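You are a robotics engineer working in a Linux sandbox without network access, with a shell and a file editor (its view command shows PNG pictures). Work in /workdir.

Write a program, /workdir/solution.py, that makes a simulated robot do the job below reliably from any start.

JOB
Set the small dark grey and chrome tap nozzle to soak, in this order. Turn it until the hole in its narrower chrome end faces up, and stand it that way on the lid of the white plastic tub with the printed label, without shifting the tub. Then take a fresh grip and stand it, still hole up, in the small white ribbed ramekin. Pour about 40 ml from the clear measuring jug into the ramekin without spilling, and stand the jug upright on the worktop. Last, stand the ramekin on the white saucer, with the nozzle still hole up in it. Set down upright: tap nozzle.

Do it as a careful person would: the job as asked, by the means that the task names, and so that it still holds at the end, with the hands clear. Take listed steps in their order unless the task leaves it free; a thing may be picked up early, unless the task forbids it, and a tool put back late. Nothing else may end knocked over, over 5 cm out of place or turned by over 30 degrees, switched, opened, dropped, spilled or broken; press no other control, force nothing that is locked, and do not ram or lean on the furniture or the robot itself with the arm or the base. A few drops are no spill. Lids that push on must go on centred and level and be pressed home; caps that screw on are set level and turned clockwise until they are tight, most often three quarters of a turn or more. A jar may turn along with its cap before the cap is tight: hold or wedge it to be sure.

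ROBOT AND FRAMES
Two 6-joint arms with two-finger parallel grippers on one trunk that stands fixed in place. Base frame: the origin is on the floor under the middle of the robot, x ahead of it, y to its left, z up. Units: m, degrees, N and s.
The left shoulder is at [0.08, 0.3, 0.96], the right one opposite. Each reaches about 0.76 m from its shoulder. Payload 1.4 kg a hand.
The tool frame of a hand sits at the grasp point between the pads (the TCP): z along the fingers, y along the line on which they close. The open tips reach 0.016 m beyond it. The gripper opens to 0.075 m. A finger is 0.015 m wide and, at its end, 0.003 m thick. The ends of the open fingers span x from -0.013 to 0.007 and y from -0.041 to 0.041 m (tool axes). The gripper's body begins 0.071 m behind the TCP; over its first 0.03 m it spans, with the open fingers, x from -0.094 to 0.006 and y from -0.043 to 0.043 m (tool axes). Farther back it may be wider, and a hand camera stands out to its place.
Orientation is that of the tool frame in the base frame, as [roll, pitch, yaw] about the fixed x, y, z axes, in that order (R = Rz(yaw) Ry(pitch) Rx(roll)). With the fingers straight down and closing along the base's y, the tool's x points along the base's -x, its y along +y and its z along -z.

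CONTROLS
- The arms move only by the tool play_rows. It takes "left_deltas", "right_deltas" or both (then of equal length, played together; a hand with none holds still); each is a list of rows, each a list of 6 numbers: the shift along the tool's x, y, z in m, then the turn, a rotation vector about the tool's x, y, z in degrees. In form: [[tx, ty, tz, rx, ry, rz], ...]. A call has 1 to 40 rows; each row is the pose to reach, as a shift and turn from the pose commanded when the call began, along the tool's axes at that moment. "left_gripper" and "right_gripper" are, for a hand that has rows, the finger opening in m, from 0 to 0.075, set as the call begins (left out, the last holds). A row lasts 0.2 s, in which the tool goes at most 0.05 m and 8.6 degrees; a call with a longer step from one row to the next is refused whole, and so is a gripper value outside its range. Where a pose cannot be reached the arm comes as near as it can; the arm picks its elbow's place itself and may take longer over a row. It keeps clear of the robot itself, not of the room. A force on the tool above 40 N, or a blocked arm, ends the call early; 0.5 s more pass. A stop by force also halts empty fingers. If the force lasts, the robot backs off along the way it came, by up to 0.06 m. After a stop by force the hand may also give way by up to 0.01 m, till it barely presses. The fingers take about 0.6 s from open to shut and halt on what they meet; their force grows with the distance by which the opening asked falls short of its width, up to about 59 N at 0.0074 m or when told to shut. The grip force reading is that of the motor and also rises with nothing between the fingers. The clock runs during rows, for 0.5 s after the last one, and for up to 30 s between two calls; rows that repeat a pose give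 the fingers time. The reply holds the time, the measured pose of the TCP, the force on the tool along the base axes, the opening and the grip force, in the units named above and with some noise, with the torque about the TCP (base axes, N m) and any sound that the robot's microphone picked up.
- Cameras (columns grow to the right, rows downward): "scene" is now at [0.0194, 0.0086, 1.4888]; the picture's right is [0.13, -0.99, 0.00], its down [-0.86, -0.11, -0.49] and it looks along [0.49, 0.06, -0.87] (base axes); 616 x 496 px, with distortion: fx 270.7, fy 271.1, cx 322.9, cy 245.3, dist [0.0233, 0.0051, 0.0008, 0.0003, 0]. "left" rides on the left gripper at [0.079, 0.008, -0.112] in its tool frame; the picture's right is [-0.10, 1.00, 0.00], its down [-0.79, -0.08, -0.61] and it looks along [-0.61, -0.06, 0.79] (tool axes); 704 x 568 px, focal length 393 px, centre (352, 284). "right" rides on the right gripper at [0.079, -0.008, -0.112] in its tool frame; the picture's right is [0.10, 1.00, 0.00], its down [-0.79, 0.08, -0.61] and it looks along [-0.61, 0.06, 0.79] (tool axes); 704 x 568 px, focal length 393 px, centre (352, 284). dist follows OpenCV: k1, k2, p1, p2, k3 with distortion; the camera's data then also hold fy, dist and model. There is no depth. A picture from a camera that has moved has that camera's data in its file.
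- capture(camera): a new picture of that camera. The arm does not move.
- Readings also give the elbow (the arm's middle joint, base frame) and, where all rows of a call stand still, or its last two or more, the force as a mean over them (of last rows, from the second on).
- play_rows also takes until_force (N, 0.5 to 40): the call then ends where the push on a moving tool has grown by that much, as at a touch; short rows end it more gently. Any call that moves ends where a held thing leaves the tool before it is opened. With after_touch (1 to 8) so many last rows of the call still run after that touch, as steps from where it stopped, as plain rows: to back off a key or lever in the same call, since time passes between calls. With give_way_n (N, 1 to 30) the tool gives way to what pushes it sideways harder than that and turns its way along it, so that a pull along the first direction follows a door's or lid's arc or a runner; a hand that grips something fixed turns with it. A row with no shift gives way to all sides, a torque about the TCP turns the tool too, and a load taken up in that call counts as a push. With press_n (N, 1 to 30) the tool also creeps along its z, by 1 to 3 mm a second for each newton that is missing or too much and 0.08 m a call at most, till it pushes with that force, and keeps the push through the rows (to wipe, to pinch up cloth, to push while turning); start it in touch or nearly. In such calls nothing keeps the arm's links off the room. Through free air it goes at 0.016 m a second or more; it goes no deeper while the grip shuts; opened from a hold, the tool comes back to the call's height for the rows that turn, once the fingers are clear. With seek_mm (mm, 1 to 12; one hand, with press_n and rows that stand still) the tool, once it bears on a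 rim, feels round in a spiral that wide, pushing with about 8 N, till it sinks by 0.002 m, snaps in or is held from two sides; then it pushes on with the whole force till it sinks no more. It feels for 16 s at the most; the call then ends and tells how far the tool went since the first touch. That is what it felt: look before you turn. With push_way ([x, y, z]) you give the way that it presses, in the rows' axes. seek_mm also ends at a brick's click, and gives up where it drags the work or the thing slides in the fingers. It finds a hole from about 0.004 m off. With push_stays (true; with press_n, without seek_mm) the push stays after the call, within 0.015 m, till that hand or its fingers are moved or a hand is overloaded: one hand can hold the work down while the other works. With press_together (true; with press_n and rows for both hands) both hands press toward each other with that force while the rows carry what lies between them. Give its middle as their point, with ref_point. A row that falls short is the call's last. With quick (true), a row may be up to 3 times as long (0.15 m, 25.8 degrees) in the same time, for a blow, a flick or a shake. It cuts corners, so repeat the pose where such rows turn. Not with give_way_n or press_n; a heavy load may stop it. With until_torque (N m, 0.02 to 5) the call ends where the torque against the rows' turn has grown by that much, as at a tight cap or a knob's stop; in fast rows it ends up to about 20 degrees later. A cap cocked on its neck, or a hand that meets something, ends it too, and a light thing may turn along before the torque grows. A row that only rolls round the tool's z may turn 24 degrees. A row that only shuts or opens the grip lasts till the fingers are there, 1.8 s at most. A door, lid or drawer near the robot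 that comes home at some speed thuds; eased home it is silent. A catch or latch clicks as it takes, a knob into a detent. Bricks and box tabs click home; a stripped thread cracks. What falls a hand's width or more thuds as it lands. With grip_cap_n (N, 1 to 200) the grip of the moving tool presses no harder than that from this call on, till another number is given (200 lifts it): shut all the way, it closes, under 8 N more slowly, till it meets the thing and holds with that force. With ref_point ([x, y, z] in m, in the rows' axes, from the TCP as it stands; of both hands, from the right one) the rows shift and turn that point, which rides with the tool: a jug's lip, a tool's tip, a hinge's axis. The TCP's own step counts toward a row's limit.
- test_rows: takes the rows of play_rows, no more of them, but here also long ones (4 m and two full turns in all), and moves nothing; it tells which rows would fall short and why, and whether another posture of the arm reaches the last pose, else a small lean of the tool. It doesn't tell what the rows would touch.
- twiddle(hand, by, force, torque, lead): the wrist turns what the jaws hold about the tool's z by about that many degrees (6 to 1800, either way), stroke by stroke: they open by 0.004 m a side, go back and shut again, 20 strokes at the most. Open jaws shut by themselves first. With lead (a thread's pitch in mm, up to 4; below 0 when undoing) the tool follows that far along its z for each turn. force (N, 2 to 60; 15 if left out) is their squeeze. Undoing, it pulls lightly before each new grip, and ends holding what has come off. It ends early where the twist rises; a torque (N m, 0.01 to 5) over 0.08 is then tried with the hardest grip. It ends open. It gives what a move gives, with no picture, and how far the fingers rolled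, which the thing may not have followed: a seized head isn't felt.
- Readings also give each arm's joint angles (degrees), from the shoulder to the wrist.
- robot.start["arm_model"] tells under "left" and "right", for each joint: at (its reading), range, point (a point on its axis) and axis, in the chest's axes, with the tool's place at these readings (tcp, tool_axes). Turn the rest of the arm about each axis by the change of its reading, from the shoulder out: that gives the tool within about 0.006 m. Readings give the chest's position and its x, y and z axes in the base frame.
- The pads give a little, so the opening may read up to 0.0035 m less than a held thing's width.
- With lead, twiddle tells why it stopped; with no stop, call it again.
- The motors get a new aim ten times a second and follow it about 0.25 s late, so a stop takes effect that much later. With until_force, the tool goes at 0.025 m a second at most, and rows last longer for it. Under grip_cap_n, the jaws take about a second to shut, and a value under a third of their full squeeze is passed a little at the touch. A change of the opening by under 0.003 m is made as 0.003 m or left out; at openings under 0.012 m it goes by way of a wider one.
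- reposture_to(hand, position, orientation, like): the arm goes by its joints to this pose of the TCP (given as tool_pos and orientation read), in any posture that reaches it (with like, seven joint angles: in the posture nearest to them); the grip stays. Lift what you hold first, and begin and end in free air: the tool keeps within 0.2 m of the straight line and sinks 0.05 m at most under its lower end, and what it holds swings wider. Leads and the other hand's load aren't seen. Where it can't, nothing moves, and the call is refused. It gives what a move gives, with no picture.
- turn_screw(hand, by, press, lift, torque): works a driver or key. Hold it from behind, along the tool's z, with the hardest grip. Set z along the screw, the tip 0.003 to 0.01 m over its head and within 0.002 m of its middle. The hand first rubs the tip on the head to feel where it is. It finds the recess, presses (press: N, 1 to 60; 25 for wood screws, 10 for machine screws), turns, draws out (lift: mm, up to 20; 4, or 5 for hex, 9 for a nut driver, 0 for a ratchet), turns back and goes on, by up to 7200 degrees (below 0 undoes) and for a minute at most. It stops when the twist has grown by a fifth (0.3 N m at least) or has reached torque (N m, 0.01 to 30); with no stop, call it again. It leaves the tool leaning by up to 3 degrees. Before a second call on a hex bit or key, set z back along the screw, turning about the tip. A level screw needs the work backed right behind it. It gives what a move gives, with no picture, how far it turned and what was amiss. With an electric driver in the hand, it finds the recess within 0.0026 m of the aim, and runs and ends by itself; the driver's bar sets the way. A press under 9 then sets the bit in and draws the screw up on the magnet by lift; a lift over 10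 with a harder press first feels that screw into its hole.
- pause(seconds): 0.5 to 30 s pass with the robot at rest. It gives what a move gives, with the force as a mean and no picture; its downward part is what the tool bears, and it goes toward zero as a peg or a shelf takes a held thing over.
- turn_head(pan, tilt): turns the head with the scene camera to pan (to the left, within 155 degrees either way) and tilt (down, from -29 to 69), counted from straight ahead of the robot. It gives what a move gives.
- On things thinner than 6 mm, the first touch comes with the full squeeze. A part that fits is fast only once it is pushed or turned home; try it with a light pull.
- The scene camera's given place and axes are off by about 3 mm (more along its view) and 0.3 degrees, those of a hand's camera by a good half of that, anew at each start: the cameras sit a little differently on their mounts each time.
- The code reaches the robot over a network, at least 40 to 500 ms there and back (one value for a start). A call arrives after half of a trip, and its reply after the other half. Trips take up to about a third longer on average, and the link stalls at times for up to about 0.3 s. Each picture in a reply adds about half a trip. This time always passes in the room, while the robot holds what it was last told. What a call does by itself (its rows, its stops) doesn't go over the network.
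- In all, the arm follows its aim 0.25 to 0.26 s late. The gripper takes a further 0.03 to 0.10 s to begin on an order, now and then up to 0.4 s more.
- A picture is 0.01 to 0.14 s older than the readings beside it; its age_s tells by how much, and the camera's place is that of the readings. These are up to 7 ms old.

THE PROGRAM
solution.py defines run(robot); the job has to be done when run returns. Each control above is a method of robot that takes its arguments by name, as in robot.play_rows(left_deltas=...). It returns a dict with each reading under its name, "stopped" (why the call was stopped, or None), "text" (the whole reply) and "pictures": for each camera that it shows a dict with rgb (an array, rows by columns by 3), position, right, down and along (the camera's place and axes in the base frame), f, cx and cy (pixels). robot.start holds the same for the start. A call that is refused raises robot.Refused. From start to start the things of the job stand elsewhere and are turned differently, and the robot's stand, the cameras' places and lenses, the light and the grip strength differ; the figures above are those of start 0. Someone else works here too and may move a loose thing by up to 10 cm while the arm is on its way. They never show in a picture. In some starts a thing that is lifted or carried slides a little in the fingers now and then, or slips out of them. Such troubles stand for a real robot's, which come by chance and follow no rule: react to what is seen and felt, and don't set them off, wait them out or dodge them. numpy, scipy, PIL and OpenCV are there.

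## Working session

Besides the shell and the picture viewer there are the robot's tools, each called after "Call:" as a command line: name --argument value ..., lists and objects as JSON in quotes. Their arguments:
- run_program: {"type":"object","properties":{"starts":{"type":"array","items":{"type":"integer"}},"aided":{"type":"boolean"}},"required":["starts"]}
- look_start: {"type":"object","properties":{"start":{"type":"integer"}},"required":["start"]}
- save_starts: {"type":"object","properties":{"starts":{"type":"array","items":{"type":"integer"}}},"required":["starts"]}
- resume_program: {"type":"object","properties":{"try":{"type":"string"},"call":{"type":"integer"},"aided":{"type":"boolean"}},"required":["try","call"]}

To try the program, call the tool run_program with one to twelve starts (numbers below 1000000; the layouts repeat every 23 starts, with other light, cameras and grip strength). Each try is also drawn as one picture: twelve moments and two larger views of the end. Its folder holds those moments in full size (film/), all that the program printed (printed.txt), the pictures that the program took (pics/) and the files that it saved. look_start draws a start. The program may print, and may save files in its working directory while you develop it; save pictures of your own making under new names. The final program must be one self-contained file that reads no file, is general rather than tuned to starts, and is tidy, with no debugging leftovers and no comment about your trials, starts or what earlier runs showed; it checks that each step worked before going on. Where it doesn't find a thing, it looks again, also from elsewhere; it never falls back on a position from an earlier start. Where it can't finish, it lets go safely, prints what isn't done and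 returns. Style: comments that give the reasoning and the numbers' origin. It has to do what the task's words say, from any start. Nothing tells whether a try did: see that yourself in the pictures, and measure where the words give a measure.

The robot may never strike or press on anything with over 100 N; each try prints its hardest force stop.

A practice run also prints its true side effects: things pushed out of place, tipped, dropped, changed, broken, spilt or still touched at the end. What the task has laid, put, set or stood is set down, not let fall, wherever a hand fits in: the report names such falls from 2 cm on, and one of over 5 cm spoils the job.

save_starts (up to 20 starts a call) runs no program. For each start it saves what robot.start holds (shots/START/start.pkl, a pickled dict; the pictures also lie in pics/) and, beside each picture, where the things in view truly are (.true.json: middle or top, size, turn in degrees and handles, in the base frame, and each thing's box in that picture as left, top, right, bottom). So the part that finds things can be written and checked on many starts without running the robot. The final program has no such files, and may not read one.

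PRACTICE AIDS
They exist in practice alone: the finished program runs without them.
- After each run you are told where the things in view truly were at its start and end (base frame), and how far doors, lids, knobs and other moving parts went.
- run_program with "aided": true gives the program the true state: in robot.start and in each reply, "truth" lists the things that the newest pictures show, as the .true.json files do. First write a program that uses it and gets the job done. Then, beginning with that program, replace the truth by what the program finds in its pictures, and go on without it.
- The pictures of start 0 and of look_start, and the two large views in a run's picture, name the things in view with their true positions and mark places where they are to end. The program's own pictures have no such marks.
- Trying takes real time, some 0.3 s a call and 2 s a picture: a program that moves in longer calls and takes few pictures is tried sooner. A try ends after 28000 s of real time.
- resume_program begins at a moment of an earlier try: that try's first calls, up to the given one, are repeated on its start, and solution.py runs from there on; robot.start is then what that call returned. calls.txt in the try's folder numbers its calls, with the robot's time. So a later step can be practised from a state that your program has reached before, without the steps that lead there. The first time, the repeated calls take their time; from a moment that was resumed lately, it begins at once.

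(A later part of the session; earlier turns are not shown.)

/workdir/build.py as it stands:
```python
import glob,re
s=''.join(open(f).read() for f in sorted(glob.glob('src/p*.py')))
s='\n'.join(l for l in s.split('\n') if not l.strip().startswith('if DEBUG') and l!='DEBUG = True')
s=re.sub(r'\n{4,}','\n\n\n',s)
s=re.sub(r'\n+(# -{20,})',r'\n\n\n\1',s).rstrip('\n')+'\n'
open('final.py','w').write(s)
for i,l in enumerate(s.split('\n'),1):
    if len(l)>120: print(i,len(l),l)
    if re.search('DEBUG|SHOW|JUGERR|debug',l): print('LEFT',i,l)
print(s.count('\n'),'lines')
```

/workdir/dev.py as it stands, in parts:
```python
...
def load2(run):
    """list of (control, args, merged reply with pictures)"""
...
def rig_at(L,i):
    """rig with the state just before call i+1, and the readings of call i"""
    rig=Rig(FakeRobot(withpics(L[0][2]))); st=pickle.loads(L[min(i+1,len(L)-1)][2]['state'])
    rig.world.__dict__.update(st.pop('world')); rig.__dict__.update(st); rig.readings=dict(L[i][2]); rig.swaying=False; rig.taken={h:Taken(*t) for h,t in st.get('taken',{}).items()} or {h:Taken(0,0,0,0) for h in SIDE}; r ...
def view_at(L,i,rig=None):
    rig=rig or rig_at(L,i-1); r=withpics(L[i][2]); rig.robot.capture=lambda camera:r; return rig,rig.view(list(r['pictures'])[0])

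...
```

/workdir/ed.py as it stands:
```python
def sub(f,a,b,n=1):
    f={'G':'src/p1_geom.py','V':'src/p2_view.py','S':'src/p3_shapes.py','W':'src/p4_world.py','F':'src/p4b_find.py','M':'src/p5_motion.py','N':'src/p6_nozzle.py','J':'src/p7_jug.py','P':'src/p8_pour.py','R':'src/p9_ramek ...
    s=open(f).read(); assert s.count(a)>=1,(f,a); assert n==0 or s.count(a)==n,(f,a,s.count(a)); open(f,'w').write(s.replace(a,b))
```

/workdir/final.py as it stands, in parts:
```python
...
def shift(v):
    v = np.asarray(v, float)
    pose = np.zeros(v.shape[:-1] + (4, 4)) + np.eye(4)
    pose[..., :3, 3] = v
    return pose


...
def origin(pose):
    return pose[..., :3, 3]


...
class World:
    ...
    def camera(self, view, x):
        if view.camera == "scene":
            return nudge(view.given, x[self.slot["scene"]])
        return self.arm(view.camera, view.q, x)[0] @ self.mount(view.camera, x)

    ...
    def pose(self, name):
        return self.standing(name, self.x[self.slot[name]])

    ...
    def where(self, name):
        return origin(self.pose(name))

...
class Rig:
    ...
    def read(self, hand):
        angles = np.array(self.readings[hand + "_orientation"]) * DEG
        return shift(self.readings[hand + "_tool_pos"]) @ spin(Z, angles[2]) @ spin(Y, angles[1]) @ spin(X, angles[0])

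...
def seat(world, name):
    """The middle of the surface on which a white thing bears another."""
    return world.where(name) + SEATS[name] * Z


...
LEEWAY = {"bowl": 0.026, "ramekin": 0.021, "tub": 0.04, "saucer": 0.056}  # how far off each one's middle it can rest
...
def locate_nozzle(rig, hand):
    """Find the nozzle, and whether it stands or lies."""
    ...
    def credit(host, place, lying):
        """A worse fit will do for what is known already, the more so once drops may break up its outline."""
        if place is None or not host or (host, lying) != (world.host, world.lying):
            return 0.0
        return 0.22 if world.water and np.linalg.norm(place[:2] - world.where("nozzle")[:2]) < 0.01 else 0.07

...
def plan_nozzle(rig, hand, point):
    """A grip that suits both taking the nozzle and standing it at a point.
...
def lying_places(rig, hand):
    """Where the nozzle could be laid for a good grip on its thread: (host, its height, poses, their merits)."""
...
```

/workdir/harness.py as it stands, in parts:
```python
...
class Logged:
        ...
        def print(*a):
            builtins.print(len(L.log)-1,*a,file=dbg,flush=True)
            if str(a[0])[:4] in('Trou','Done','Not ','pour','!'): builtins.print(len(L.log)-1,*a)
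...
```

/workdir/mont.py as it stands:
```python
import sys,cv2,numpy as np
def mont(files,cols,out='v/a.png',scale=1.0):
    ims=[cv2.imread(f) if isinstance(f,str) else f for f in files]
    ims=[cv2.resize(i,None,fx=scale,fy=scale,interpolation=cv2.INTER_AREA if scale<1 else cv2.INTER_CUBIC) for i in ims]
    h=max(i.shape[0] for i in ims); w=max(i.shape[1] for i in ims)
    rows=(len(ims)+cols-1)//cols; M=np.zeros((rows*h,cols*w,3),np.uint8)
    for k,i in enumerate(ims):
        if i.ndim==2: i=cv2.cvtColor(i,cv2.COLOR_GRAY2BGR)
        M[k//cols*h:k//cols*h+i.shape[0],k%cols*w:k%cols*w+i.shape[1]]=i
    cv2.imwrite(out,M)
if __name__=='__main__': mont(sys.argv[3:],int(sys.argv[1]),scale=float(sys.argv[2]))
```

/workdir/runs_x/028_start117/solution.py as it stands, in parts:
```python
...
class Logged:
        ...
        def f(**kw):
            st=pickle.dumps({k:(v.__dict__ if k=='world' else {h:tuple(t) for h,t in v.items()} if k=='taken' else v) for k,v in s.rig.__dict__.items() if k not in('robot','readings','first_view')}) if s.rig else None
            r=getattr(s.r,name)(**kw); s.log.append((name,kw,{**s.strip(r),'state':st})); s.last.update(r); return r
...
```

```bash
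cd /workdir; cat > x.py <<'EOF'
from ed import *
sub('N','''        if place is None or not host or (host, lying) != (world.host, world.lying):
            return 0.0
''','''        if place is None or not host or (host, lying) != (world.host, world.lying):
            return -0.05 if host == "ramekin" and lying else 0.0  # its ribs and its water fit by chance
''')
EOF
python x.py; python build.py; diff final12.py final.py; awk 'length>120' final.py; python -m pyflakes final.py 2>&1 | head
cat > t119.py <<'EOF'
from dev import *
L,_=load2('047_start201')
for pair in ((46,49),(110,113),(235,238),(30,)):
    rig=rig_at(L,pair[0]); W=rig.world
    def nozzle_views(rig,hand):
        for i in pair:
            _,v=view_at(L,i); v.pose=W.camera(v,W.x); yield v,'bowl',seat(W,'bowl'),LEEWAY['bowl']
    try:
        locate_nozzle(rig,'right'); N=W.pose('nozzle'); print(pair,'FOUND',W.host,W.lying,(origin(N@shift(.029*Z))-W.where('bowl'))*1e3,N[:3,2])
        c,g,a=plan_nozzle(rig,'right',seat(W,'tub')); print(c, (N@g)[:3,2], list(lying_places(rig,'right'))[0][0])
    except Trouble as e: print(pair,e)
EOF
timeout 200 python t119.py
```

```text
2266 lines
378c378,382
< LYING = shift(0.0187 * Z) @ spin(Y, 95.5 * DEG) @ shift(-0.029 * Z)  # resting on its band and its thread
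---
> # On its side it rests on the edges of its band and its thread: the height of its middle then, and its slant.
> BEARINGS = np.vstack([circle(radius, height, 16)
>                       for radius, height in ((0.0198, 0.0015), (0.0198, 0.016), (0.016, 0.0435), (0.016, 0.056))])
> AXIS_HEIGHT, LAID = 0.0187, spin(Y, 95.5 * DEG) @ shift(-0.029 * Z)
> LYING = shift(AXIS_HEIGHT * Z) @ LAID
560,565c564,572
<         if self.host:  # in a dish its band and its thread, 4 cm apart, may ride up the slope
<             ends = carry(pose, [-0.02 * X, 0.02 * X])[..., :2] - self.where(self.host)[:2]
<             reach = np.linalg.norm(ends, axis=-1) + 0.006  # a round end meets a slope before its middle does
<             band, thread = np.moveaxis(np.interp(reach, *zip(*PROFILES[self.host])) - SEATS[self.host], -1, 0)
<             pose = raised_by((band + thread) / 2, pose) @ spin(Y, np.arctan2(band - thread, 0.04))
<         return pose @ LYING
---
>         pose = pose @ shift(AXIS_HEIGHT * Z)
>         if self.host:  # it may ride up a dish's slope: raise and tilt it till its two ends, 5 cm apart, both touch
>             foot = self.where(self.host)
>             for _ in range(4):
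>                 x, y, z = np.moveaxis(carry(pose @ LAID, BEARINGS) - foot, -1, 0)
>                 depths = np.interp(np.hypot(x, y), *zip(*PROFILES[self.host])) - z
>                 band, thread = (end.max(-1) for end in np.split(depths, 2, -1))
>                 pose = raised_by((band + thread) / 2, pose) @ spin(Y, np.arctan2(band - thread, 0.05))
>         return pose @ LAID
1578c1585
< LEEWAY = {"bowl": 0.026, "ramekin": 0.021, "tub": 0.04, "saucer": 0.056}  # how far off each one's middle it can rest
---
> LEEWAY = {"bowl": 0.042, "ramekin": 0.021, "tub": 0.04, "saucer": 0.056}  # how far off each one's middle it can rest
1636c1643
<             return 0.0
---
>             return -0.05 if host == "ramekin" and lying else 0.0  # its ribs and its water fit by chance
1643a1651
>     former = np.full(3, np.inf)
1646a1655,1657
>         if host == "bowl" and lying and fits > 0.58:  # propped on the slope it fits less well: two views must agree
>             thread = place * [1, 1, 0] + 0.02 * level(place[2])
>             found, former = found or np.linalg.norm(thread - former) < 0.005, thread
python3.13: No module named pyflakes
Traceback (most recent call last):
  File "/workdir/t119.py", line 9, in <module>
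    locate_nozzle(rig,'right'); N=W.pose('nozzle'); print(pair,'FOUND',W.host,W.lying,(origin(N@shift(.029*Z))-W.where('bowl'))*1e3,N[:3,2])
    ~~~~~~~~~~~~~^^^^^^^^^^^^^
  File "/workdir/src/p6_nozzle.py", line 247, in locate_nozzle
    for view, host, middle, half in nozzle_views(rig, hand):
                                    ~~~~~~~~~~~~^^^^^^^^^^^
  File "/workdir/src/p6_nozzle.py", line 219, in nozzle_views
    view = visit(rig, hand, host, distance, pitch)
  File "/workdir/src/p6_nozzle.py", line 65, in visit
    view = rig.look(hand, before + RINGS[name][-1][1] / 2 * Z, distance, pitch)
  File "/workdir/src/p5_motion.py", line 427, in look
    self.travel(hand, best, *((CALM, None) if hand in self.held else (BRISK, OPEN)))
    ~~~~~~~~~~~^^^^^^^^^^^^^^^^^^^^^^^^^^^^^^^^^^^^^^^^^^^^^^^^^^^^^^^^^^^^^^^^^^^^^
  File "/workdir/src/p5_motion.py", line 273, in travel
    self.swing(hand, self.postures(hand, goal), pace, gap)
    ~~~~~~~~~~^^^^^^^^^^^^^^^^^^^^^^^^^^^^^^^^^^^^^^^^^^^^
  File "/workdir/src/p5_motion.py", line 270, in swing
    self.go(hand, ways(self.q(hand)), pace, gap)
    ~~~~~~~^^^^^^^^^^^^^^^^^^^^^^^^^^^^^^^^^^^^^
  File "/workdir/src/p5_motion.py", line 246, in go
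    self.play(hand, best[1], pace, gap)
    ~~~~~~~~~^^^^^^^^^^^^^^^^^^^^^^^^^^
  File "/workdir/src/p5_motion.py", line 167, in play
    self.command(hand, aims[1:], pace, gap, self.eased(hand, aims[-1], way[-1]))
    ~~~~~~~~~~~~^^^^^^^^^^^^^^^^^^^^^^^^^^^^^^^^^^^^^^^^^^^^^^^^^^^^^^^^^^^^^^^^
  File "/workdir/src/p5_motion.py", line 153, in command
    self.call("play_rows", **arguments)
    ~~~~~~~~~^^^^^^^^^^^^^^^^^^^^^^^^^^
  File "/workdir/src/p5_motion.py", line 76, in call
    reply = getattr(self.robot, control)(**arguments)
            ~~~~~~~^^^^^^^^^^^^^^^^^^^^^
AttributeError: 'FakeRobot' object has no attribute 'play_rows'
```

```bash
cd /workdir; sed -i 's/^    try:/    import dev; dev.nozzle_views=nozzle_views\n    try:/' t119.py; timeout 200 python t119.py; cp -r src bak/src13; cp final.py final13.py; cp final.py solution.py; python -c "import ast;ast.parse(open('solution.py').read())"; grep -n "DEBUG\|SHOW\|open(" solution.py
```

```text
nozzle bowl [ 0.5473 -0.2998  0.857 ] [(np.float64(0.34), array([ 0.5579, -0.2668,  0.0009])), (np.float64(0.65), array([ 0.5402, -0.2686,  2.4017]))] 
nozzle bowl [ 0.5473 -0.2998  0.857 ] [(np.float64(0.32), array([ 0.5366, -0.2741,  0.0116])), (np.float64(0.7), array([ 0.5447, -0.2677,  2.3677]))] 
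(46, 49) FOUND bowl True [-6.5088 31.2885 39.1103] [-0.6232  0.5586  0.5473]
plan 50.0 180.0 -21.0 0.0 1.0 1.0
1.0 [ 0.2924  0.1066 -0.9503] bowl
nozzle bowl [ 0.5473 -0.2998  0.857 ] [(np.float64(0.3), array([ 0.5585, -0.2662,  0.0022])), (np.float64(0.64), array([ 0.5401, -0.2683,  2.4085]))] 
nozzle bowl [ 0.5473 -0.2998  0.857 ] [(np.float64(0.36), array([ 0.5333, -0.288 , -0.0109])), (np.float64(0.68), array([ 0.5408, -0.2687,  2.3759]))] 
(110, 113) FOUND bowl True [-6.8268 31.3283 39.0182] [-0.606   0.565   0.5599]
plan 50.0 180.0 -21.0 0.0 1.0 1.0
1.0 [ 0.2839  0.1107 -0.9524] bowl
nozzle bowl [ 0.547  -0.2999  0.857 ] [(np.float64(0.34), array([ 0.5582, -0.2664,  0.0003])), (np.float64(0.64), array([ 0.5398, -0.2684,  2.4043]))] 
nozzle bowl [ 0.547  -0.2999  0.857 ] [(np.float64(0.36), array([ 0.5559, -0.2607, -0.0064])), (np.float64(0.66), array([ 0.5399, -0.2685,  2.402 ]))] 
(235, 238) FOUND bowl True [-7.1845 31.419  39.2001] [-0.6113  0.5578  0.5613]
plan 50.0 180.0 -21.0 0.0 1.0 1.0
1.0 [ 0.2814  0.1148 -0.9527] bowl
nozzle bowl [ 0.5482 -0.2995  0.857 ] [(np.float64(0.41), array([ 0.5375, -0.2913,  0.0115])), (np.float64(0.85), array([ 0.5525, -0.3015, -1.6792]))] 
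(30,) FOUND bowl True [ 4.3391 -2.003  25.4818] [-0.1043 -0.99   -0.0946]
plan 65.0 180.0 9.0 0.0 0.5590170039795339 0.9418894566043337
0.5590170039795339 [ 0.1939  0.4878 -0.8512] bowl
```

Call:
run_program --starts '[201,232,233,235,236,237,238,239,240,242,250,251]' --aided false

```text
start 201: the program ran to its end; ended at 739 s after 305 calls; force stops 0; side effects: spilled 7 ml or g; something was spilt; picture: runs/048_start201/film.png
truly, at the start (base frame, m): tap nozzle middle [0.555, -0.302, 0.876], turned 159.0 degrees; tub lid middle [0.534, -0.132, 0.936], turned -153.0 degrees; ramekin top [0.423, 0.042, 0.858], turned 169.0 degrees; measuring jug middle [0.531, 0.289, 0.922], turned -89.0 degrees; ramekin middle [0.423, 0.042, 0.873], turned 169.0 degrees; right worktop top [0.72, -0.15, 0.85], turned -90.0 degrees; used saucer top [0.709, -0.055, 0.856], turned 4.0 degrees; noodle bowl middle [0.55, -0.3, 0.892], turned -90.0 degrees; scouring paste tub middle [0.534, -0.132, 0.896], turned -153.0 degrees; top drawer middle [0.674, 0.25, 0.734], slid to 0.0 (shut 0.0, open 0.575); teaspoon middle [0.685, 0.205, 0.857], turned -68.0 degrees; tumbler middle [0.715, 0.325, 0.896], turned -90.0 degrees; mug middle [0.695, 0.42, 0.897], turned 145.0 degrees; left food cupboard door middle [0.429, -0.251, 0.486], turned to 0.0 degrees (shut 0.0, open 108.0); sink plug middle [0.688, 0.533, 0.865], turned -90.0 degrees
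truly, at the end (base frame, m): tap nozzle middle [0.714, -0.055, 0.895], turned 99.0 degrees; tub lid middle [0.534, -0.132, 0.936], turned -153.0 degrees; ramekin top [0.712, -0.056, 0.866], turned -157.0 degrees; measuring jug middle [0.52, 0.314, 0.922], turned 162.0 degrees; ramekin middle [0.711, -0.055, 0.881], turned -157.0 degrees; right worktop top [0.72, -0.15, 0.85], turned -90.0 degrees; used saucer top [0.709, -0.055, 0.856], turned 4.0 degrees
truly, parts that move: top drawer slides from 0 (shut) to 575 (open) mm: 0 at the start, 0 to 0 on the way, 0 at the end; left food cupboard door turns from 0 (shut) to 108 (open) degrees: 0 at the start, 0 to 0 on the way, 0 at the end; kettle switch turns from 0 (shut) to 14 (open) degrees: 0 at the start, 0 to 0 on the way, 0 at the end; kitchen scale tare button slides from 0 (shut) to 2 (open) mm: -0 at the start, -0 to -0 on the way, -0 at the end; kettle lid turns from 0 (shut) to 82 (open) degrees: -0 at the start, -0 to -0 on the way, -0 at the end; electric pot heat dial turns from 210 (shut) to 0 (open) degrees: 210 at the start, 210 to 210 on the way, 210 at the end; second drawer slides from 0 (shut) to 575 (open) mm: 0 at the start, 0 to 0 on the way, 0 at the end
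Trouble (stand the nozzle hole up on the tub's lid): the right arm can't reach where it has to.
Trouble (stand the ramekin on the saucer): the ramekin slipped out of the right hand.
Done: the nozzle soaks hole up in the ramekin on the saucer, in about 44 ml.

start 232: the program ran to its end; ended at 1417 s after 464 calls; force stops 0; side effects: tap nozzle was dropped, not set down; picture: runs/048_start232/film.png
truly, at the start (base frame, m): tap nozzle middle [0.555, -0.352, 0.876], turned 159.0 degrees; tub lid middle [0.474, -0.095, 0.936], turned 50.0 degrees; ramekin top [0.455, 0.087, 0.858], turned 124.0 degrees; measuring jug middle [0.478, 0.292, 0.922], turned 37.0 degrees; ramekin middle [0.455, 0.087, 0.873], turned 124.0 degrees; right worktop top [0.72, -0.2, 0.85], turned -90.0 degrees; used saucer top [0.716, -0.154, 0.856], turned -6.0 degrees; noodle bowl middle [0.55, -0.35, 0.892], turned -90.0 degrees; scouring paste tub middle [0.474, -0.095, 0.896], turned 50.0 degrees; mug middle [0.695, 0.37, 0.897], turned 145.0 degrees; tumbler middle [0.715, 0.275, 0.896], turned -90.0 degrees; top drawer middle [0.674, 0.2, 0.734], slid to 0.0 (shut 0.0, open 0.575); left food cupboard door middle [0.429, -0.301, 0.486], turned to 0.0 degrees (shut 0.0, open 108.0); teaspoon middle [0.685, 0.155, 0.857], turned -68.0 degrees; sink plug middle [0.688, 0.483, 0.865], turned -90.0 degrees; saucer middle [0.716, -0.154, 0.86], turned -6.0 degrees
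truly, at the end (base frame, m): tap nozzle middle [0.476, -0.031, 0.879], turned -64.0 degrees; tub lid middle [0.474, -0.095, 0.936], turned 50.0 degrees; ramekin top [0.455, 0.087, 0.858], turned 124.0 degrees; measuring jug middle [0.478, 0.292, 0.922], turned 37.0 degrees; ramekin middle [0.455, 0.087, 0.873], turned 124.0 degrees; right worktop top [0.72, -0.2, 0.85], turned -90.0 degrees; used saucer top [0.716, -0.154, 0.856], turned -6.0 degrees; scouring paste tub middle [0.474, -0.095, 0.896], turned 50.0 degrees; teaspoon middle [0.685, 0.155, 0.857], turned -68.0 degrees; saucer middle [0.716, -0.154, 0.86], turned -6.0 degrees; noodle bowl middle [0.55, -0.35, 0.892], turned -90.0 degrees; tumbler middle [0.715, 0.275, 0.896], turned -90.0 degrees; top drawer middle [0.674, 0.2, 0.734], slid to 0.0 (shut 0.0, open 0.575)
truly, parts that move: top drawer slides from 0 (shut) to 575 (open) mm: 0 at the start, 0 to 0 on the way, 0 at the end; left food cupboard door turns from 0 (shut) to 108 (open) degrees: 0 at the start, 0 to 0 on the way, 0 at the end; kettle switch turns from 0 (shut) to 14 (open) degrees: 0 at the start, 0 to 0 on the way, 0 at the end; kettle lid turns from 0 (shut) to 82 (open) degrees: -0 at the start, -0 to -0 on the way, -0 at the end; kitchen scale tare button slides from 0 (shut) to 2 (open) mm: -0 at the start, -0 to -0 on the way, -0 at the end; second drawer slides from 0 (shut) to 575 (open) mm: 0 at the start, 0 to 0 on the way, 0 at the end; electric pot heat dial turns from 210 (shut) to 0 (open) degrees: 210 at the start, 210 to 210 on the way, 210 at the end
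Trouble (stand the nozzle in the ramekin): the nozzle slipped out of the right hand.
Trouble (stand the nozzle in the ramekin): no grip on the nozzle can be reached.
Trouble (stand the nozzle in the ramekin): can't find the nozzle.
Trouble (stand the nozzle in the ramekin): can't find the nozzle.
Trouble (stand the nozzle in the ramekin): can't find the nozzle.
Trouble (stand the nozzle in the ramekin): no grip on the nozzle can be reached.
Trouble (stand the nozzle in the ramekin): can't find the nozzle.
Trouble (stand the nozzle in the ramekin): no grip on the nozzle can be reached.
Not done: stand the nozzle in the ramekin; pour 40 ml into the ramekin and stand the jug up; stand the ramekin on the saucer; check the result.

start 233: the program ran to its end; ended at 588 s after 249 calls; force stops 0; side effects: none; picture: runs/048_start233/film.png
truly, at the start (base frame, m): tap nozzle middle [0.555, -0.302, 0.876], turned 159.0 degrees; tub lid middle [0.438, -0.038, 0.936], turned -75.0 degrees; ramekin top [0.444, 0.13, 0.858], turned -57.0 degrees; measuring jug middle [0.463, 0.309, 0.922], turned 19.0 degrees; ramekin middle [0.444, 0.13, 0.873], turned -57.0 degrees; right worktop top [0.72, -0.15, 0.85], turned -90.0 degrees; used saucer top [0.66, 0.028, 0.856], turned 0.0 degrees; noodle bowl middle [0.55, -0.3, 0.892], turned -90.0 degrees; scouring paste tub middle [0.438, -0.038, 0.896], turned -75.0 degrees; mug middle [0.695, 0.42, 0.897], turned 145.0 degrees; top drawer middle [0.674, 0.25, 0.734], slid to 0.0 (shut 0.0, open 0.575); left food cupboard door middle [0.429, -0.251, 0.486], turned to 0.0 degrees (shut 0.0, open 108.0); tumbler middle [0.715, 0.325, 0.896], turned -90.0 degrees; sink plug middle [0.688, 0.533, 0.865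], turned -90.0 degrees; teaspoon middle [0.685, 0.205, 0.857], turned -68.0 degrees
truly, at the end (base frame, m): tap nozzle middle [0.66, 0.029, 0.893], turned -52.0 degrees; tub lid middle [0.438, -0.038, 0.936], turned -75.0 degrees; ramekin top [0.66, 0.029, 0.864], turned -64.0 degrees; measuring jug middle [0.448, 0.317, 0.922], turned 98.0 degrees; ramekin middle [0.66, 0.029, 0.879], turned -64.0 degrees; right worktop top [0.72, -0.15, 0.85], turned -90.0 degrees; used saucer top [0.66, 0.028, 0.856], turned 0.0 degrees
truly, parts that move: top drawer slides from 0 (shut) to 575 (open) mm: 0 at the start, 0 to 0 on the way, 0 at the end; left food cupboard door turns from 0 (shut) to 108 (open) degrees: 0 at the start, 0 to 0 on the way, 0 at the end; kettle switch turns from 0 (shut) to 14 (open) degrees: 0 at the start, 0 to 0 on the way, 0 at the end; kettle lid turns from 0 (shut) to 82 (open) degrees: -0 at the start, -0 to -0 on the way, -0 at the end; kitchen scale tare button slides from 0 (shut) to 2 (open) mm: -0 at the start, -0 to -0 on the way, -0 at the end; second drawer slides from 0 (shut) to 575 (open) mm: 0 at the start, 0 to 0 on the way, 0 at the end
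Done: the nozzle soaks hole up in the ramekin on the saucer, in about 37 ml.

start 235: the program ran to its end; ended at 697 s after 272 calls; force stops 0; side effects: none; picture: runs/048_start235/film.png
truly, at the start (base frame, m): tap nozzle middle [0.555, -0.302, 0.876], turned 159.0 degrees; tub lid middle [0.418, -0.032, 0.936], turned -178.0 degrees; ramekin top [0.552, 0.063, 0.858], turned 160.0 degrees; measuring jug middle [0.496, 0.259, 0.922], turned -100.0 degrees; ramekin middle [0.552, 0.063, 0.873], turned 160.0 degrees; right worktop top [0.72, -0.15, 0.85], turned -90.0 degrees; used saucer top [0.685, -0.087, 0.856], turned 4.0 degrees; noodle bowl middle [0.55, -0.3, 0.892], turned -90.0 degrees; scouring paste tub middle [0.418, -0.032, 0.896], turned -178.0 degrees; top drawer middle [0.674, 0.25, 0.734], slid to 0.0 (shut 0.0, open 0.575); teaspoon middle [0.685, 0.205, 0.857], turned -68.0 degrees; tumbler middle [0.715, 0.325, 0.896], turned -90.0 degrees; mug middle [0.695, 0.42, 0.897], turned 145.0 degrees; left food cupboard door middle [0.429, -0.251, 0.486], turned to 0.0 degrees (shut 0.0, open 108.0); saucer middle [0.685, -0.087, 0.86], turned 4.0 degrees; sink plug middle [0.688, 0.533, 0.865], turned -90.0 degrees
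truly, at the end (base frame, m): tap nozzle middle [0.686, -0.089, 0.893], turned 57.0 degrees; tub lid middle [0.418, -0.032, 0.936], turned -178.0 degrees; ramekin top [0.684, -0.088, 0.864], turned 113.0 degrees; measuring jug middle [0.489, 0.286, 0.922], turned 130.0 degrees; ramekin middle [0.684, -0.088, 0.879], turned 113.0 degrees; right worktop top [0.72, -0.15, 0.85], turned -90.0 degrees; used saucer top [0.685, -0.087, 0.856], turned 4.0 degrees
truly, parts that move: top drawer slides from 0 (shut) to 575 (open) mm: 0 at the start, 0 to 0 on the way, 0 at the end; left food cupboard door turns from 0 (shut) to 108 (open) degrees: 0 at the start, 0 to 0 on the way, 0 at the end; kettle switch turns from 0 (shut) to 14 (open) degrees: 0 at the start, 0 to 0 on the way, 0 at the end; kettle lid turns from 0 (shut) to 82 (open) degrees: -0 at the start, -0 to -0 on the way, -0 at the end; kitchen scale tare button slides from 0 (shut) to 2 (open) mm: -0 at the start, -0 to -0 on the way, -0 at the end; electric pot heat dial turns from 210 (shut) to 0 (open) degrees: 210 at the start, 210 to 210 on the way, 210 at the end; second drawer slides from 0 (shut) to 575 (open) mm: 0 at the start, 0 to 0 on the way, 0 at the end
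Trouble (stand the nozzle hole up on the tub's lid): the right arm can't reach where it has to.
Done: the nozzle soaks hole up in the ramekin on the saucer, in about 46 ml.

start 236: the program ran to its end; ended at 520 s after 221 calls; force stops 0; side effects: none; picture: runs/048_start236/film.png
truly, at the start (base frame, m): tap nozzle middle [0.555, -0.302, 0.876], turned 159.0 degrees; tub lid middle [0.453, -0.133, 0.936], turned -89.0 degrees; ramekin top [0.456, 0.061, 0.858], turned 51.0 degrees; measuring jug middle [0.48, 0.291, 0.922], turned 107.0 degrees; ramekin middle [0.456, 0.061, 0.873], turned 51.0 degrees; right worktop top [0.72, -0.15, 0.85], turned -90.0 degrees; used saucer top [0.66, -0.096, 0.856], turned 7.0 degrees; scouring paste tub middle [0.453, -0.133, 0.896], turned -89.0 degrees; noodle bowl middle [0.55, -0.3, 0.892], turned -90.0 degrees; top drawer middle [0.674, 0.25, 0.734], slid to 0.0 (shut 0.0, open 0.575); teaspoon middle [0.685, 0.205, 0.857], turned -68.0 degrees; saucer middle [0.66, -0.096, 0.86], turned 7.0 degrees; tumbler middle [0.715, 0.325, 0.896], turned -90.0 degrees; mug middle [0.695, 0.42, 0.897], turned 145.0 degrees; left food cupboard door middle [0.429, -0.251, 0.486], turned to 0.0 degrees (shut 0.0, open 108.0); sink plug middle [0.688, 0.533, 0.865], turned -90.0 degrees
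truly, at the end (base frame, m): tap nozzle middle [0.665, -0.09, 0.895], turned -63.0 degrees; tub lid middle [0.453, -0.133, 0.936], turned -89.0 degrees; ramekin top [0.664, -0.097, 0.866], turned 47.0 degrees; measuring jug middle [0.481, 0.293, 0.922], turned 108.0 degrees; ramekin middle [0.663, -0.097, 0.881], turned 47.0 degrees; right worktop top [0.72, -0.15, 0.85], turned -90.0 degrees; used saucer top [0.66, -0.096, 0.856], turned 6.0 degrees
truly, parts that move: top drawer slides from 0 (shut) to 575 (open) mm: 0 at the start, 0 to 0 on the way, 0 at the end; left food cupboard door turns from 0 (shut) to 108 (open) degrees: 0 at the start, 0 to 0 on the way, 0 at the end; kettle switch turns from 0 (shut) to 14 (open) degrees: 0 at the start, 0 to 0 on the way, 0 at the end; kettle lid turns from 0 (shut) to 82 (open) degrees: -0 at the start, -0 to -0 on the way, -0 at the end; kitchen scale tare button slides from 0 (shut) to 2 (open) mm: -0 at the start, -0 to -0 on the way, -0 at the end; second drawer slides from 0 (shut) to 575 (open) mm: 0 at the start, 0 to 0 on the way, 0 at the end
Done: the nozzle soaks hole up in the ramekin on the saucer, in about 42 ml.

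start 237: the program ran to its end; ended at 560 s after 250 calls; force stops 0; side effects: none; picture: runs/048_start237/film.png
truly, at the start (base frame, m): tap nozzle middle [0.555, -0.402, 0.876], turned 159.0 degrees; tub lid middle [0.485, -0.18, 0.936], turned 73.0 degrees; ramekin top [0.452, -0.045, 0.858], turned -160.0 degrees; measuring jug middle [0.482, 0.192, 0.922], turned -25.0 degrees; ramekin middle [0.452, -0.045, 0.873], turned -160.0 degrees; right worktop top [0.72, -0.25, 0.85], turned -90.0 degrees; used saucer top [0.732, -0.176, 0.856], turned -37.0 degrees; noodle bowl middle [0.55, -0.4, 0.892], turned -90.0 degrees; rice bowl middle [0.52, -0.81, 0.884], turned -90.0 degrees; mug middle [0.695, 0.32, 0.897], turned 145.0 degrees; sink plug middle [0.688, 0.433, 0.865], turned -90.0 degrees; tumbler middle [0.715, 0.225, 0.896], turned -90.0 degrees; top drawer middle [0.674, 0.15, 0.734], slid to 0.0 (shut 0.0, open 0.575); teaspoon middle [0.685, 0.105, 0.857], turned -68.0 degrees; scouring paste tub middle [0.485, -0.18, 0.896], turned 73.0 degrees
truly, at the end (base frame, m): tap nozzle middle [0.737, -0.182, 0.896], turned -59.0 degrees; tub lid middle [0.485, -0.18, 0.936], turned 73.0 degrees; ramekin top [0.737, -0.177, 0.867], turned -158.0 degrees; measuring jug middle [0.474, 0.209, 0.922], turned 68.0 degrees; ramekin middle [0.736, -0.176, 0.882], turned -158.0 degrees; right worktop top [0.72, -0.25, 0.85], turned -90.0 degrees; used saucer top [0.732, -0.176, 0.856], turned -37.0 degrees
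truly, parts that move: top drawer slides from 0 (shut) to 575 (open) mm: 0 at the start, 0 to 0 on the way, 0 at the end; kettle switch turns from 0 (shut) to 14 (open) degrees: 0 at the start, 0 to 0 on the way, 0 at the end; kettle lid turns from 0 (shut) to 82 (open) degrees: -0 at the start, -0 to -0 on the way, -0 at the end; electric pot heat dial turns from 210 (shut) to 0 (open) degrees: 210 at the start, 210 to 210 on the way, 210 at the end; kitchen scale tare button slides from 0 (shut) to 2 (open) mm: -0 at the start, -0 to -0 on the way, -0 at the end; second drawer slides from 0 (shut) to 575 (open) mm: 0 at the start, 0 to 0 on the way, 0 at the end
Done: the nozzle soaks hole up in the ramekin on the saucer, in about 46 ml.

start 238: the program ran to its end; ended at 536 s after 232 calls; force stops 0; side effects: none; picture: runs/048_start238/film.png
truly, at the start (base frame, m): tap nozzle middle [0.505, -0.352, 0.876], turned 161.0 degrees; tub lid middle [0.432, -0.135, 0.936], turned -167.0 degrees; ramekin top [0.434, -0.01, 0.858], turned 18.0 degrees; measuring jug middle [0.441, 0.333, 0.922], turned 58.0 degrees; ramekin middle [0.434, -0.01, 0.873], turned 18.0 degrees; right worktop top [0.67, -0.2, 0.85], turned -90.0 degrees; used saucer top [0.606, -0.025, 0.856], turned -176.0 degrees; teaspoon middle [0.635, 0.155, 0.857], turned -68.0 degrees; tumbler middle [0.665, 0.275, 0.896], turned -90.0 degrees; top drawer middle [0.624, 0.2, 0.734], slid to 0.0 (shut 0.0, open 0.575); mug middle [0.645, 0.37, 0.897], turned 145.0 degrees; saucer middle [0.606, -0.025, 0.86], turned -176.0 degrees; rice bowl middle [0.47, -0.76, 0.884], turned -90.0 degrees; noodle bowl middle [0.5, -0.35, 0.892], turned -88.0 degrees; second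 drawer middle [0.624, 0.2, 0.6], slid to 0.0 (shut 0.0, open 0.575); scouring paste tub middle [0.432, -0.135, 0.896], turned -167.0 degrees
truly, at the end (base frame, m): tap nozzle middle [0.602, -0.029, 0.893], turned -44.0 degrees; tub lid middle [0.432, -0.135, 0.936], turned -167.0 degrees; ramekin top [0.605, -0.026, 0.864], turned 18.0 degrees; measuring jug middle [0.446, 0.332, 0.922], turned 58.0 degrees; ramekin middle [0.605, -0.026, 0.879], turned 18.0 degrees; right worktop top [0.67, -0.2, 0.85], turned -90.0 degrees; used saucer top [0.605, -0.026, 0.856], turned -177.0 degrees
truly, parts that move: top drawer slides from 0 (shut) to 575 (open) mm: 0 at the start, 0 to 0 on the way, 0 at the end; second drawer slides from 0 (shut) to 575 (open) mm: 0 at the start, 0 to 0 on the way, 0 at the end; right food cupboard door turns from 0 (shut) to 108 (open) degrees: 0 at the start, 0 to 0 on the way, 0 at the end; kettle switch turns from 0 (shut) to 14 (open) degrees: 0 at the start, 0 to 0 on the way, 0 at the end; kettle lid turns from 0 (shut) to 82 (open) degrees: -0 at the start, -0 to -0 on the way, -0 at the end; kitchen scale tare button slides from 0 (shut) to 2 (open) mm: -0 at the start, -0 to -0 on the way, -0 at the end
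Done: the nozzle soaks hole up in the ramekin on the saucer, in about 43 ml.

start 239: the program ran to its end; ended at 786 s after 351 calls; force stops 0; side effects: none; picture: runs/048_start239/film.png
truly, at the start (base frame, m): tap nozzle middle [0.505, -0.302, 0.876], turned 159.0 degrees; tub lid middle [0.468, -0.109, 0.936], turned -10.0 degrees; ramekin top [0.478, 0.028, 0.858], turned 28.0 degrees; measuring jug middle [0.408, 0.275, 0.922], turned -126.0 degrees; ramekin middle [0.478, 0.028, 0.873], turned 28.0 degrees; right worktop top [0.67, -0.15, 0.85], turned -90.0 degrees; used saucer top [0.63, 0.0, 0.856], turned -90.0 degrees; tumbler middle [0.665, 0.325, 0.896], turned -90.0 degrees; noodle bowl middle [0.5, -0.3, 0.892], turned -90.0 degrees; teaspoon middle [0.635, 0.205, 0.857], turned -68.0 degrees; mug middle [0.645, 0.42, 0.897], turned 145.0 degrees; top drawer middle [0.624, 0.25, 0.734], slid to 0.0 (shut 0.0, open 0.575); scouring paste tub middle [0.468, -0.109, 0.896], turned -10.0 degrees; sink plug middle [0.638, 0.533, 0.865], turned -90.0 degrees; second drawer middle [0.624, 0.25, 0.6], slid to 0.0 (shut 0.0, open 0.575); saucer middle [0.63, 0.0, 0.86], turned -90.0 degrees
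truly, at the end (base frame, m): tap nozzle middle [0.63, -0.015, 0.893], turned -58.0 degrees; tub lid middle [0.468, -0.109, 0.936], turned -11.0 degrees; ramekin top [0.629, 0.001, 0.864], turned 38.0 degrees; measuring jug middle [0.407, 0.302, 0.922], turned 129.0 degrees; ramekin middle [0.629, 0.001, 0.879], turned 38.0 degrees; right worktop top [0.67, -0.15, 0.85], turned -90.0 degrees; used saucer top [0.63, 0.0, 0.856], turned -90.0 degrees
truly, parts that move: top drawer slides from 0 (shut) to 575 (open) mm: 0 at the start, 0 to 0 on the way, 0 at the end; second drawer slides from 0 (shut) to 575 (open) mm: 0 at the start, 0 to 0 on the way, 0 at the end; left food cupboard door turns from 0 (shut) to 108 (open) degrees: 0 at the start, 0 to 0 on the way, 0 at the end; kettle switch turns from 0 (shut) to 14 (open) degrees: 0 at the start, 0 to 0 on the way, 0 at the end; kitchen scale tare button slides from 0 (shut) to 2 (open) mm: -0 at the start, -0 to -0 on the way, -0 at the end; kettle lid turns from 0 (shut) to 82 (open) degrees: -0 at the start, -0 to -0 on the way, -0 at the end
Trouble (find the things): can't find the jug.
Trouble (find the things): can't find the jug.
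Trouble (find the things): can't find the jug.
Trouble (stand the ramekin on the saucer): the ramekin slipped out of the left hand.
Done: the nozzle soaks hole up in the ramekin on the saucer, in about 43 ml.

start 240: the program ran to its end; ended at 563 s after 243 calls; force stops 0; side effects: none; picture: runs/048_start240/film.png
truly, at the start (base frame, m): tap nozzle middle [0.555, -0.302, 0.876], turned 159.0 degrees; tub lid middle [0.424, -0.049, 0.936], turned -8.0 degrees; ramekin top [0.428, 0.068, 0.858], turned 98.0 degrees; measuring jug middle [0.486, 0.221, 0.922], turned -157.0 degrees; ramekin middle [0.428, 0.068, 0.873], turned 98.0 degrees; right worktop top [0.72, -0.15, 0.85], turned -90.0 degrees; used saucer top [0.661, -0.03, 0.856], turned -95.0 degrees; noodle bowl middle [0.55, -0.3, 0.892], turned -90.0 degrees; scouring paste tub middle [0.424, -0.049, 0.896], turned -8.0 degrees; top drawer middle [0.674, 0.25, 0.734], slid to 0.0 (shut 0.0, open 0.575); teaspoon middle [0.685, 0.205, 0.857], turned -68.0 degrees; tumbler middle [0.715, 0.325, 0.896], turned -90.0 degrees; mug middle [0.695, 0.42, 0.897], turned 145.0 degrees; left food cupboard door middle [0.429, -0.251, 0.486], turned to 0.0 degrees (shut 0.0, open 108.0); saucer middle [0.661, -0.03, 0.86], turned -95.0 degrees; sink plug middle [0.688, 0.533, 0.865], turned -90.0 degrees
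truly, at the end (base frame, m): tap nozzle middle [0.664, -0.029, 0.893], turned 87.0 degrees; tub lid middle [0.424, -0.049, 0.936], turned -8.0 degrees; ramekin top [0.66, -0.031, 0.864], turned 104.0 degrees; measuring jug middle [0.492, 0.246, 0.922], turned 112.0 degrees; ramekin middle [0.66, -0.031, 0.879], turned 104.0 degrees; right worktop top [0.72, -0.15, 0.85], turned -90.0 degrees; used saucer top [0.661, -0.03, 0.856], turned -95.0 degrees
truly, parts that move: top drawer slides from 0 (shut) to 575 (open) mm: 0 at the start, 0 to 0 on the way, 0 at the end; left food cupboard door turns from 0 (shut) to 108 (open) degrees: 0 at the start, 0 to 0 on the way, 0 at the end; kettle switch turns from 0 (shut) to 14 (open) degrees: 0 at the start, 0 to 0 on the way, 0 at the end; kettle lid turns from 0 (shut) to 82 (open) degrees: -0 at the start, -0 to -0 on the way, -0 at the end; kitchen scale tare button slides from 0 (shut) to 2 (open) mm: -0 at the start, -0 to -0 on the way, -0 at the end; electric pot heat dial turns from 210 (shut) to 0 (open) degrees: 210 at the start, 210 to 210 on the way, 210 at the end; second drawer slides from 0 (shut) to 575 (open) mm: 0 at the start, 0 to 0 on the way, 0 at the end
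Done: the nozzle soaks hole up in the ramekin on the saucer, in about 42 ml.

start 242: the program ran to its end; ended at 569 s after 263 calls; force stops 0; side effects: none; picture: runs/048_start242/film.png
truly, at the start (base frame, m): tap nozzle middle [0.555, -0.302, 0.876], turned 159.0 degrees; tub lid middle [0.499, -0.061, 0.936], turned -77.0 degrees; ramekin top [0.453, 0.073, 0.858], turned 143.0 degrees; measuring jug middle [0.446, 0.282, 0.922], turned -68.0 degrees; ramekin middle [0.453, 0.073, 0.873], turned 143.0 degrees; right worktop top [0.72, -0.15, 0.85], turned -90.0 degrees; used saucer top [0.709, -0.077, 0.856], turned -141.0 degrees; noodle bowl middle [0.55, -0.3, 0.892], turned -90.0 degrees; scouring paste tub middle [0.499, -0.061, 0.896], turned -77.0 degrees; left food cupboard door middle [0.429, -0.251, 0.486], turned to 0.0 degrees (shut 0.0, open 108.0)
truly, at the end (base frame, m): tap nozzle middle [0.708, -0.075, 0.893], turned -74.0 degrees; tub lid middle [0.499, -0.061, 0.936], turned -77.0 degrees; ramekin top [0.711, -0.077, 0.864], turned 133.0 degrees; measuring jug middle [0.449, 0.307, 0.922], turned 44.0 degrees; ramekin middle [0.711, -0.077, 0.879], turned 133.0 degrees; right worktop top [0.72, -0.15, 0.85], turned -90.0 degrees; used saucer top [0.709, -0.077, 0.856], turned -141.0 degrees
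truly, parts that move: left food cupboard door turns from 0 (shut) to 108 (open) degrees: 0 at the start, 0 to 0 on the way, 0 at the end; top drawer slides from 0 (shut) to 575 (open) mm: 0 at the start, 0 to 0 on the way, 0 at the end; kettle switch turns from 0 (shut) to 14 (open) degrees: 0 at the start, 0 to 0 on the way, 0 at the end; kitchen scale tare button slides from 0 (shut) to 2 (open) mm: -0 at the start, -0 to -0 on the way, -0 at the end; kettle lid turns from 0 (shut) to 82 (open) degrees: -0 at the start, -0 to -0 on the way, -0 at the end; second drawer slides from 0 (shut) to 575 (open) mm: 0 at the start, 0 to 0 on the way, 0 at the end
Trouble (stand the nozzle in the ramekin): the nozzle slipped out of the right hand.
Done: the nozzle soaks hole up in the ramekin on the saucer, in about 41 ml.

start 250: the program ran to its end; ended at 607 s after 281 calls; force stops 0; side effects: none; picture: runs/048_start250/film.png
truly, at the start (base frame, m): tap nozzle middle [0.555, -0.352, 0.876], turned 159.0 degrees; tub lid middle [0.462, -0.181, 0.936], turned -4.0 degrees; ramekin top [0.443, 0.022, 0.858], turned 131.0 degrees; measuring jug middle [0.522, 0.233, 0.922], turned -68.0 degrees; ramekin middle [0.443, 0.022, 0.873], turned 131.0 degrees; right worktop top [0.72, -0.2, 0.85], turned -90.0 degrees; used saucer top [0.627, -0.105, 0.856], turned 28.0 degrees; scouring paste tub middle [0.462, -0.181, 0.896], turned -4.0 degrees; noodle bowl middle [0.55, -0.35, 0.892], turned -90.0 degrees; saucer middle [0.627, -0.105, 0.86], turned 28.0 degrees; mug middle [0.695, 0.37, 0.897], turned 145.0 degrees; tumbler middle [0.715, 0.275, 0.896], turned -90.0 degrees; top drawer middle [0.674, 0.2, 0.734], slid to 0.0 (shut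 0.0, open 0.575); left food cupboard door middle [0.429, -0.301, 0.486], turned to 0.0 degrees (shut 0.0, open 108.0); teaspoon middle [0.685, 0.155, 0.857], turned -68.0 degrees; sink plug middle [0.688, 0.483, 0.865], turned -90.0 degrees
truly, at the end (base frame, m): tap nozzle middle [0.629, -0.103, 0.893], turned -53.0 degrees; tub lid middle [0.462, -0.181, 0.936], turned -4.0 degrees; ramekin top [0.628, -0.106, 0.864], turned 131.0 degrees; measuring jug middle [0.528, 0.256, 0.922], turned 54.0 degrees; ramekin middle [0.628, -0.106, 0.879], turned 131.0 degrees; right worktop top [0.72, -0.2, 0.85], turned -90.0 degrees; used saucer top [0.627, -0.105, 0.856], turned 28.0 degrees
truly, parts that move: top drawer slides from 0 (shut) to 575 (open) mm: 0 at the start, 0 to 0 on the way, 0 at the end; left food cupboard door turns from 0 (shut) to 108 (open) degrees: 0 at the start, 0 to 0 on the way, 0 at the end; kettle switch turns from 0 (shut) to 14 (open) degrees: 0 at the start, 0 to 0 on the way, 0 at the end; kettle lid turns from 0 (shut) to 82 (open) degrees: -0 at the start, -0 to -0 on the way, -0 at the end; kitchen scale tare button slides from 0 (shut) to 2 (open) mm: -0 at the start, -0 to -0 on the way, -0 at the end; electric pot heat dial turns from 210 (shut) to 0 (open) degrees: 210 at the start, 210 to 210 on the way, 210 at the end; second drawer slides from 0 (shut) to 575 (open) mm: 0 at the start, 0 to 0 on the way, 0 at the end
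Trouble (stand the nozzle hole up on the tub's lid): the right arm can't reach where it has to.
Done: the nozzle soaks hole up in the ramekin on the saucer, in about 43 ml.

start 251: the program ran to its end; ended at 443 s after 212 calls; force stops 0; side effects: none; picture: runs/048_start251/film.png
truly, at the start (base frame, m): tap nozzle middle [0.505, -0.402, 0.876], turned 159.0 degrees; tub lid middle [0.378, -0.178, 0.936], turned -47.0 degrees; ramekin top [0.413, -0.032, 0.858], turned -126.0 degrees; measuring jug middle [0.452, 0.139, 0.922], turned 85.0 degrees; ramekin middle [0.413, -0.032, 0.873], turned -126.0 degrees; right worktop top [0.67, -0.25, 0.85], turned -90.0 degrees; used saucer top [0.609, -0.099, 0.856], turned -98.0 degrees; mug middle [0.645, 0.32, 0.897], turned 145.0 degrees; sink plug middle [0.638, 0.433, 0.865], turned -90.0 degrees; tumbler middle [0.665, 0.225, 0.896], turned -90.0 degrees; noodle bowl middle [0.5, -0.4, 0.892], turned -90.0 degrees; rice bowl middle [0.47, -0.81, 0.884], turned -90.0 degrees; top drawer middle [0.624, 0.15, 0.734], slid to 0.0 (shut 0.0, open 0.575); teaspoon middle [0.635, 0.105, 0.857], turned -68.0 degrees; sponge middle [0.76, 0.435, 0.866]; second drawer middle [0.624, 0.15, 0.6], slid to 0.0 (shut 0.0, open 0.575)
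truly, at the end (base frame, m): tap nozzle middle [0.609, -0.1, 0.893], turned 67.0 degrees; tub lid middle [0.378, -0.178, 0.936], turned -47.0 degrees; ramekin top [0.609, -0.1, 0.864], turned -126.0 degrees; measuring jug middle [0.455, 0.137, 0.922], turned 82.0 degrees; ramekin middle [0.609, -0.1, 0.879], turned -126.0 degrees; right worktop top [0.67, -0.25, 0.85], turned -90.0 degrees; used saucer top [0.609, -0.099, 0.856], turned -98.0 degrees
truly, parts that move: top drawer slides from 0 (shut) to 575 (open) mm: 0 at the start, 0 to 0 on the way, 0 at the end; second drawer slides from 0 (shut) to 575 (open) mm: 0 at the start, 0 to 0 on the way, 0 at the end; right food cupboard door turns from 0 (shut) to 108 (open) degrees: 0 at the start, 0 to 0 on the way, 0 at the end; kettle switch turns from 0 (shut) to 14 (open) degrees: 0 at the start, 0 to 0 on the way, 0 at the end; kettle lid turns from 0 (shut) to 82 (open) degrees: -0 at the start, -0 to -0 on the way, -0 at the end; kitchen scale tare button slides from 0 (shut) to 2 (open) mm: -0 at the start, -0 to -0 on the way, -0 at the end
Done: the nozzle soaks hole up in the ramekin on the saucer, in about 44 ml.
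```

```bash
cd /workdir; cmp solution.py final13.py && echo same; ls runs/048_start232 runs/048_start232/film; python - <<'EOF'
import cv2,glob,numpy as np,os
ims=[]
for s in (233,235,236,237,238,239,240,242,250,251,201,232):
    fs=sorted((f for f in glob.glob(f'runs/048_start{s}/pics/*.png') if not f.endswith('scene.png')),key=lambda f:int(os.path.basename(f).split('_')[0]))
    im=cv2.resize(cv2.imread(fs[-1]),(440,355))[::-1,::-1].copy(); cv2.putText(im,str(s),(8,28),0,1,(0,255,0),2); ims.append(im)
cv2.imwrite('v/end48.png',np.vstack([np.hstack(ims[i:i+4]) for i in range(0,12,4)]))
EOF
```

```text
same
runs/048_start232:
calls.txt
film
film.png
pics
printed.txt
solution.py

runs/048_start232/film:
00_0s.png
01_41s.png
02_80s.png
03_143s.png
04_218s.png
05_307s.png
06_448s.png
07_635s.png
08_858s.png
09_1072s.png
10_1256s.png
11_1417s.png
```

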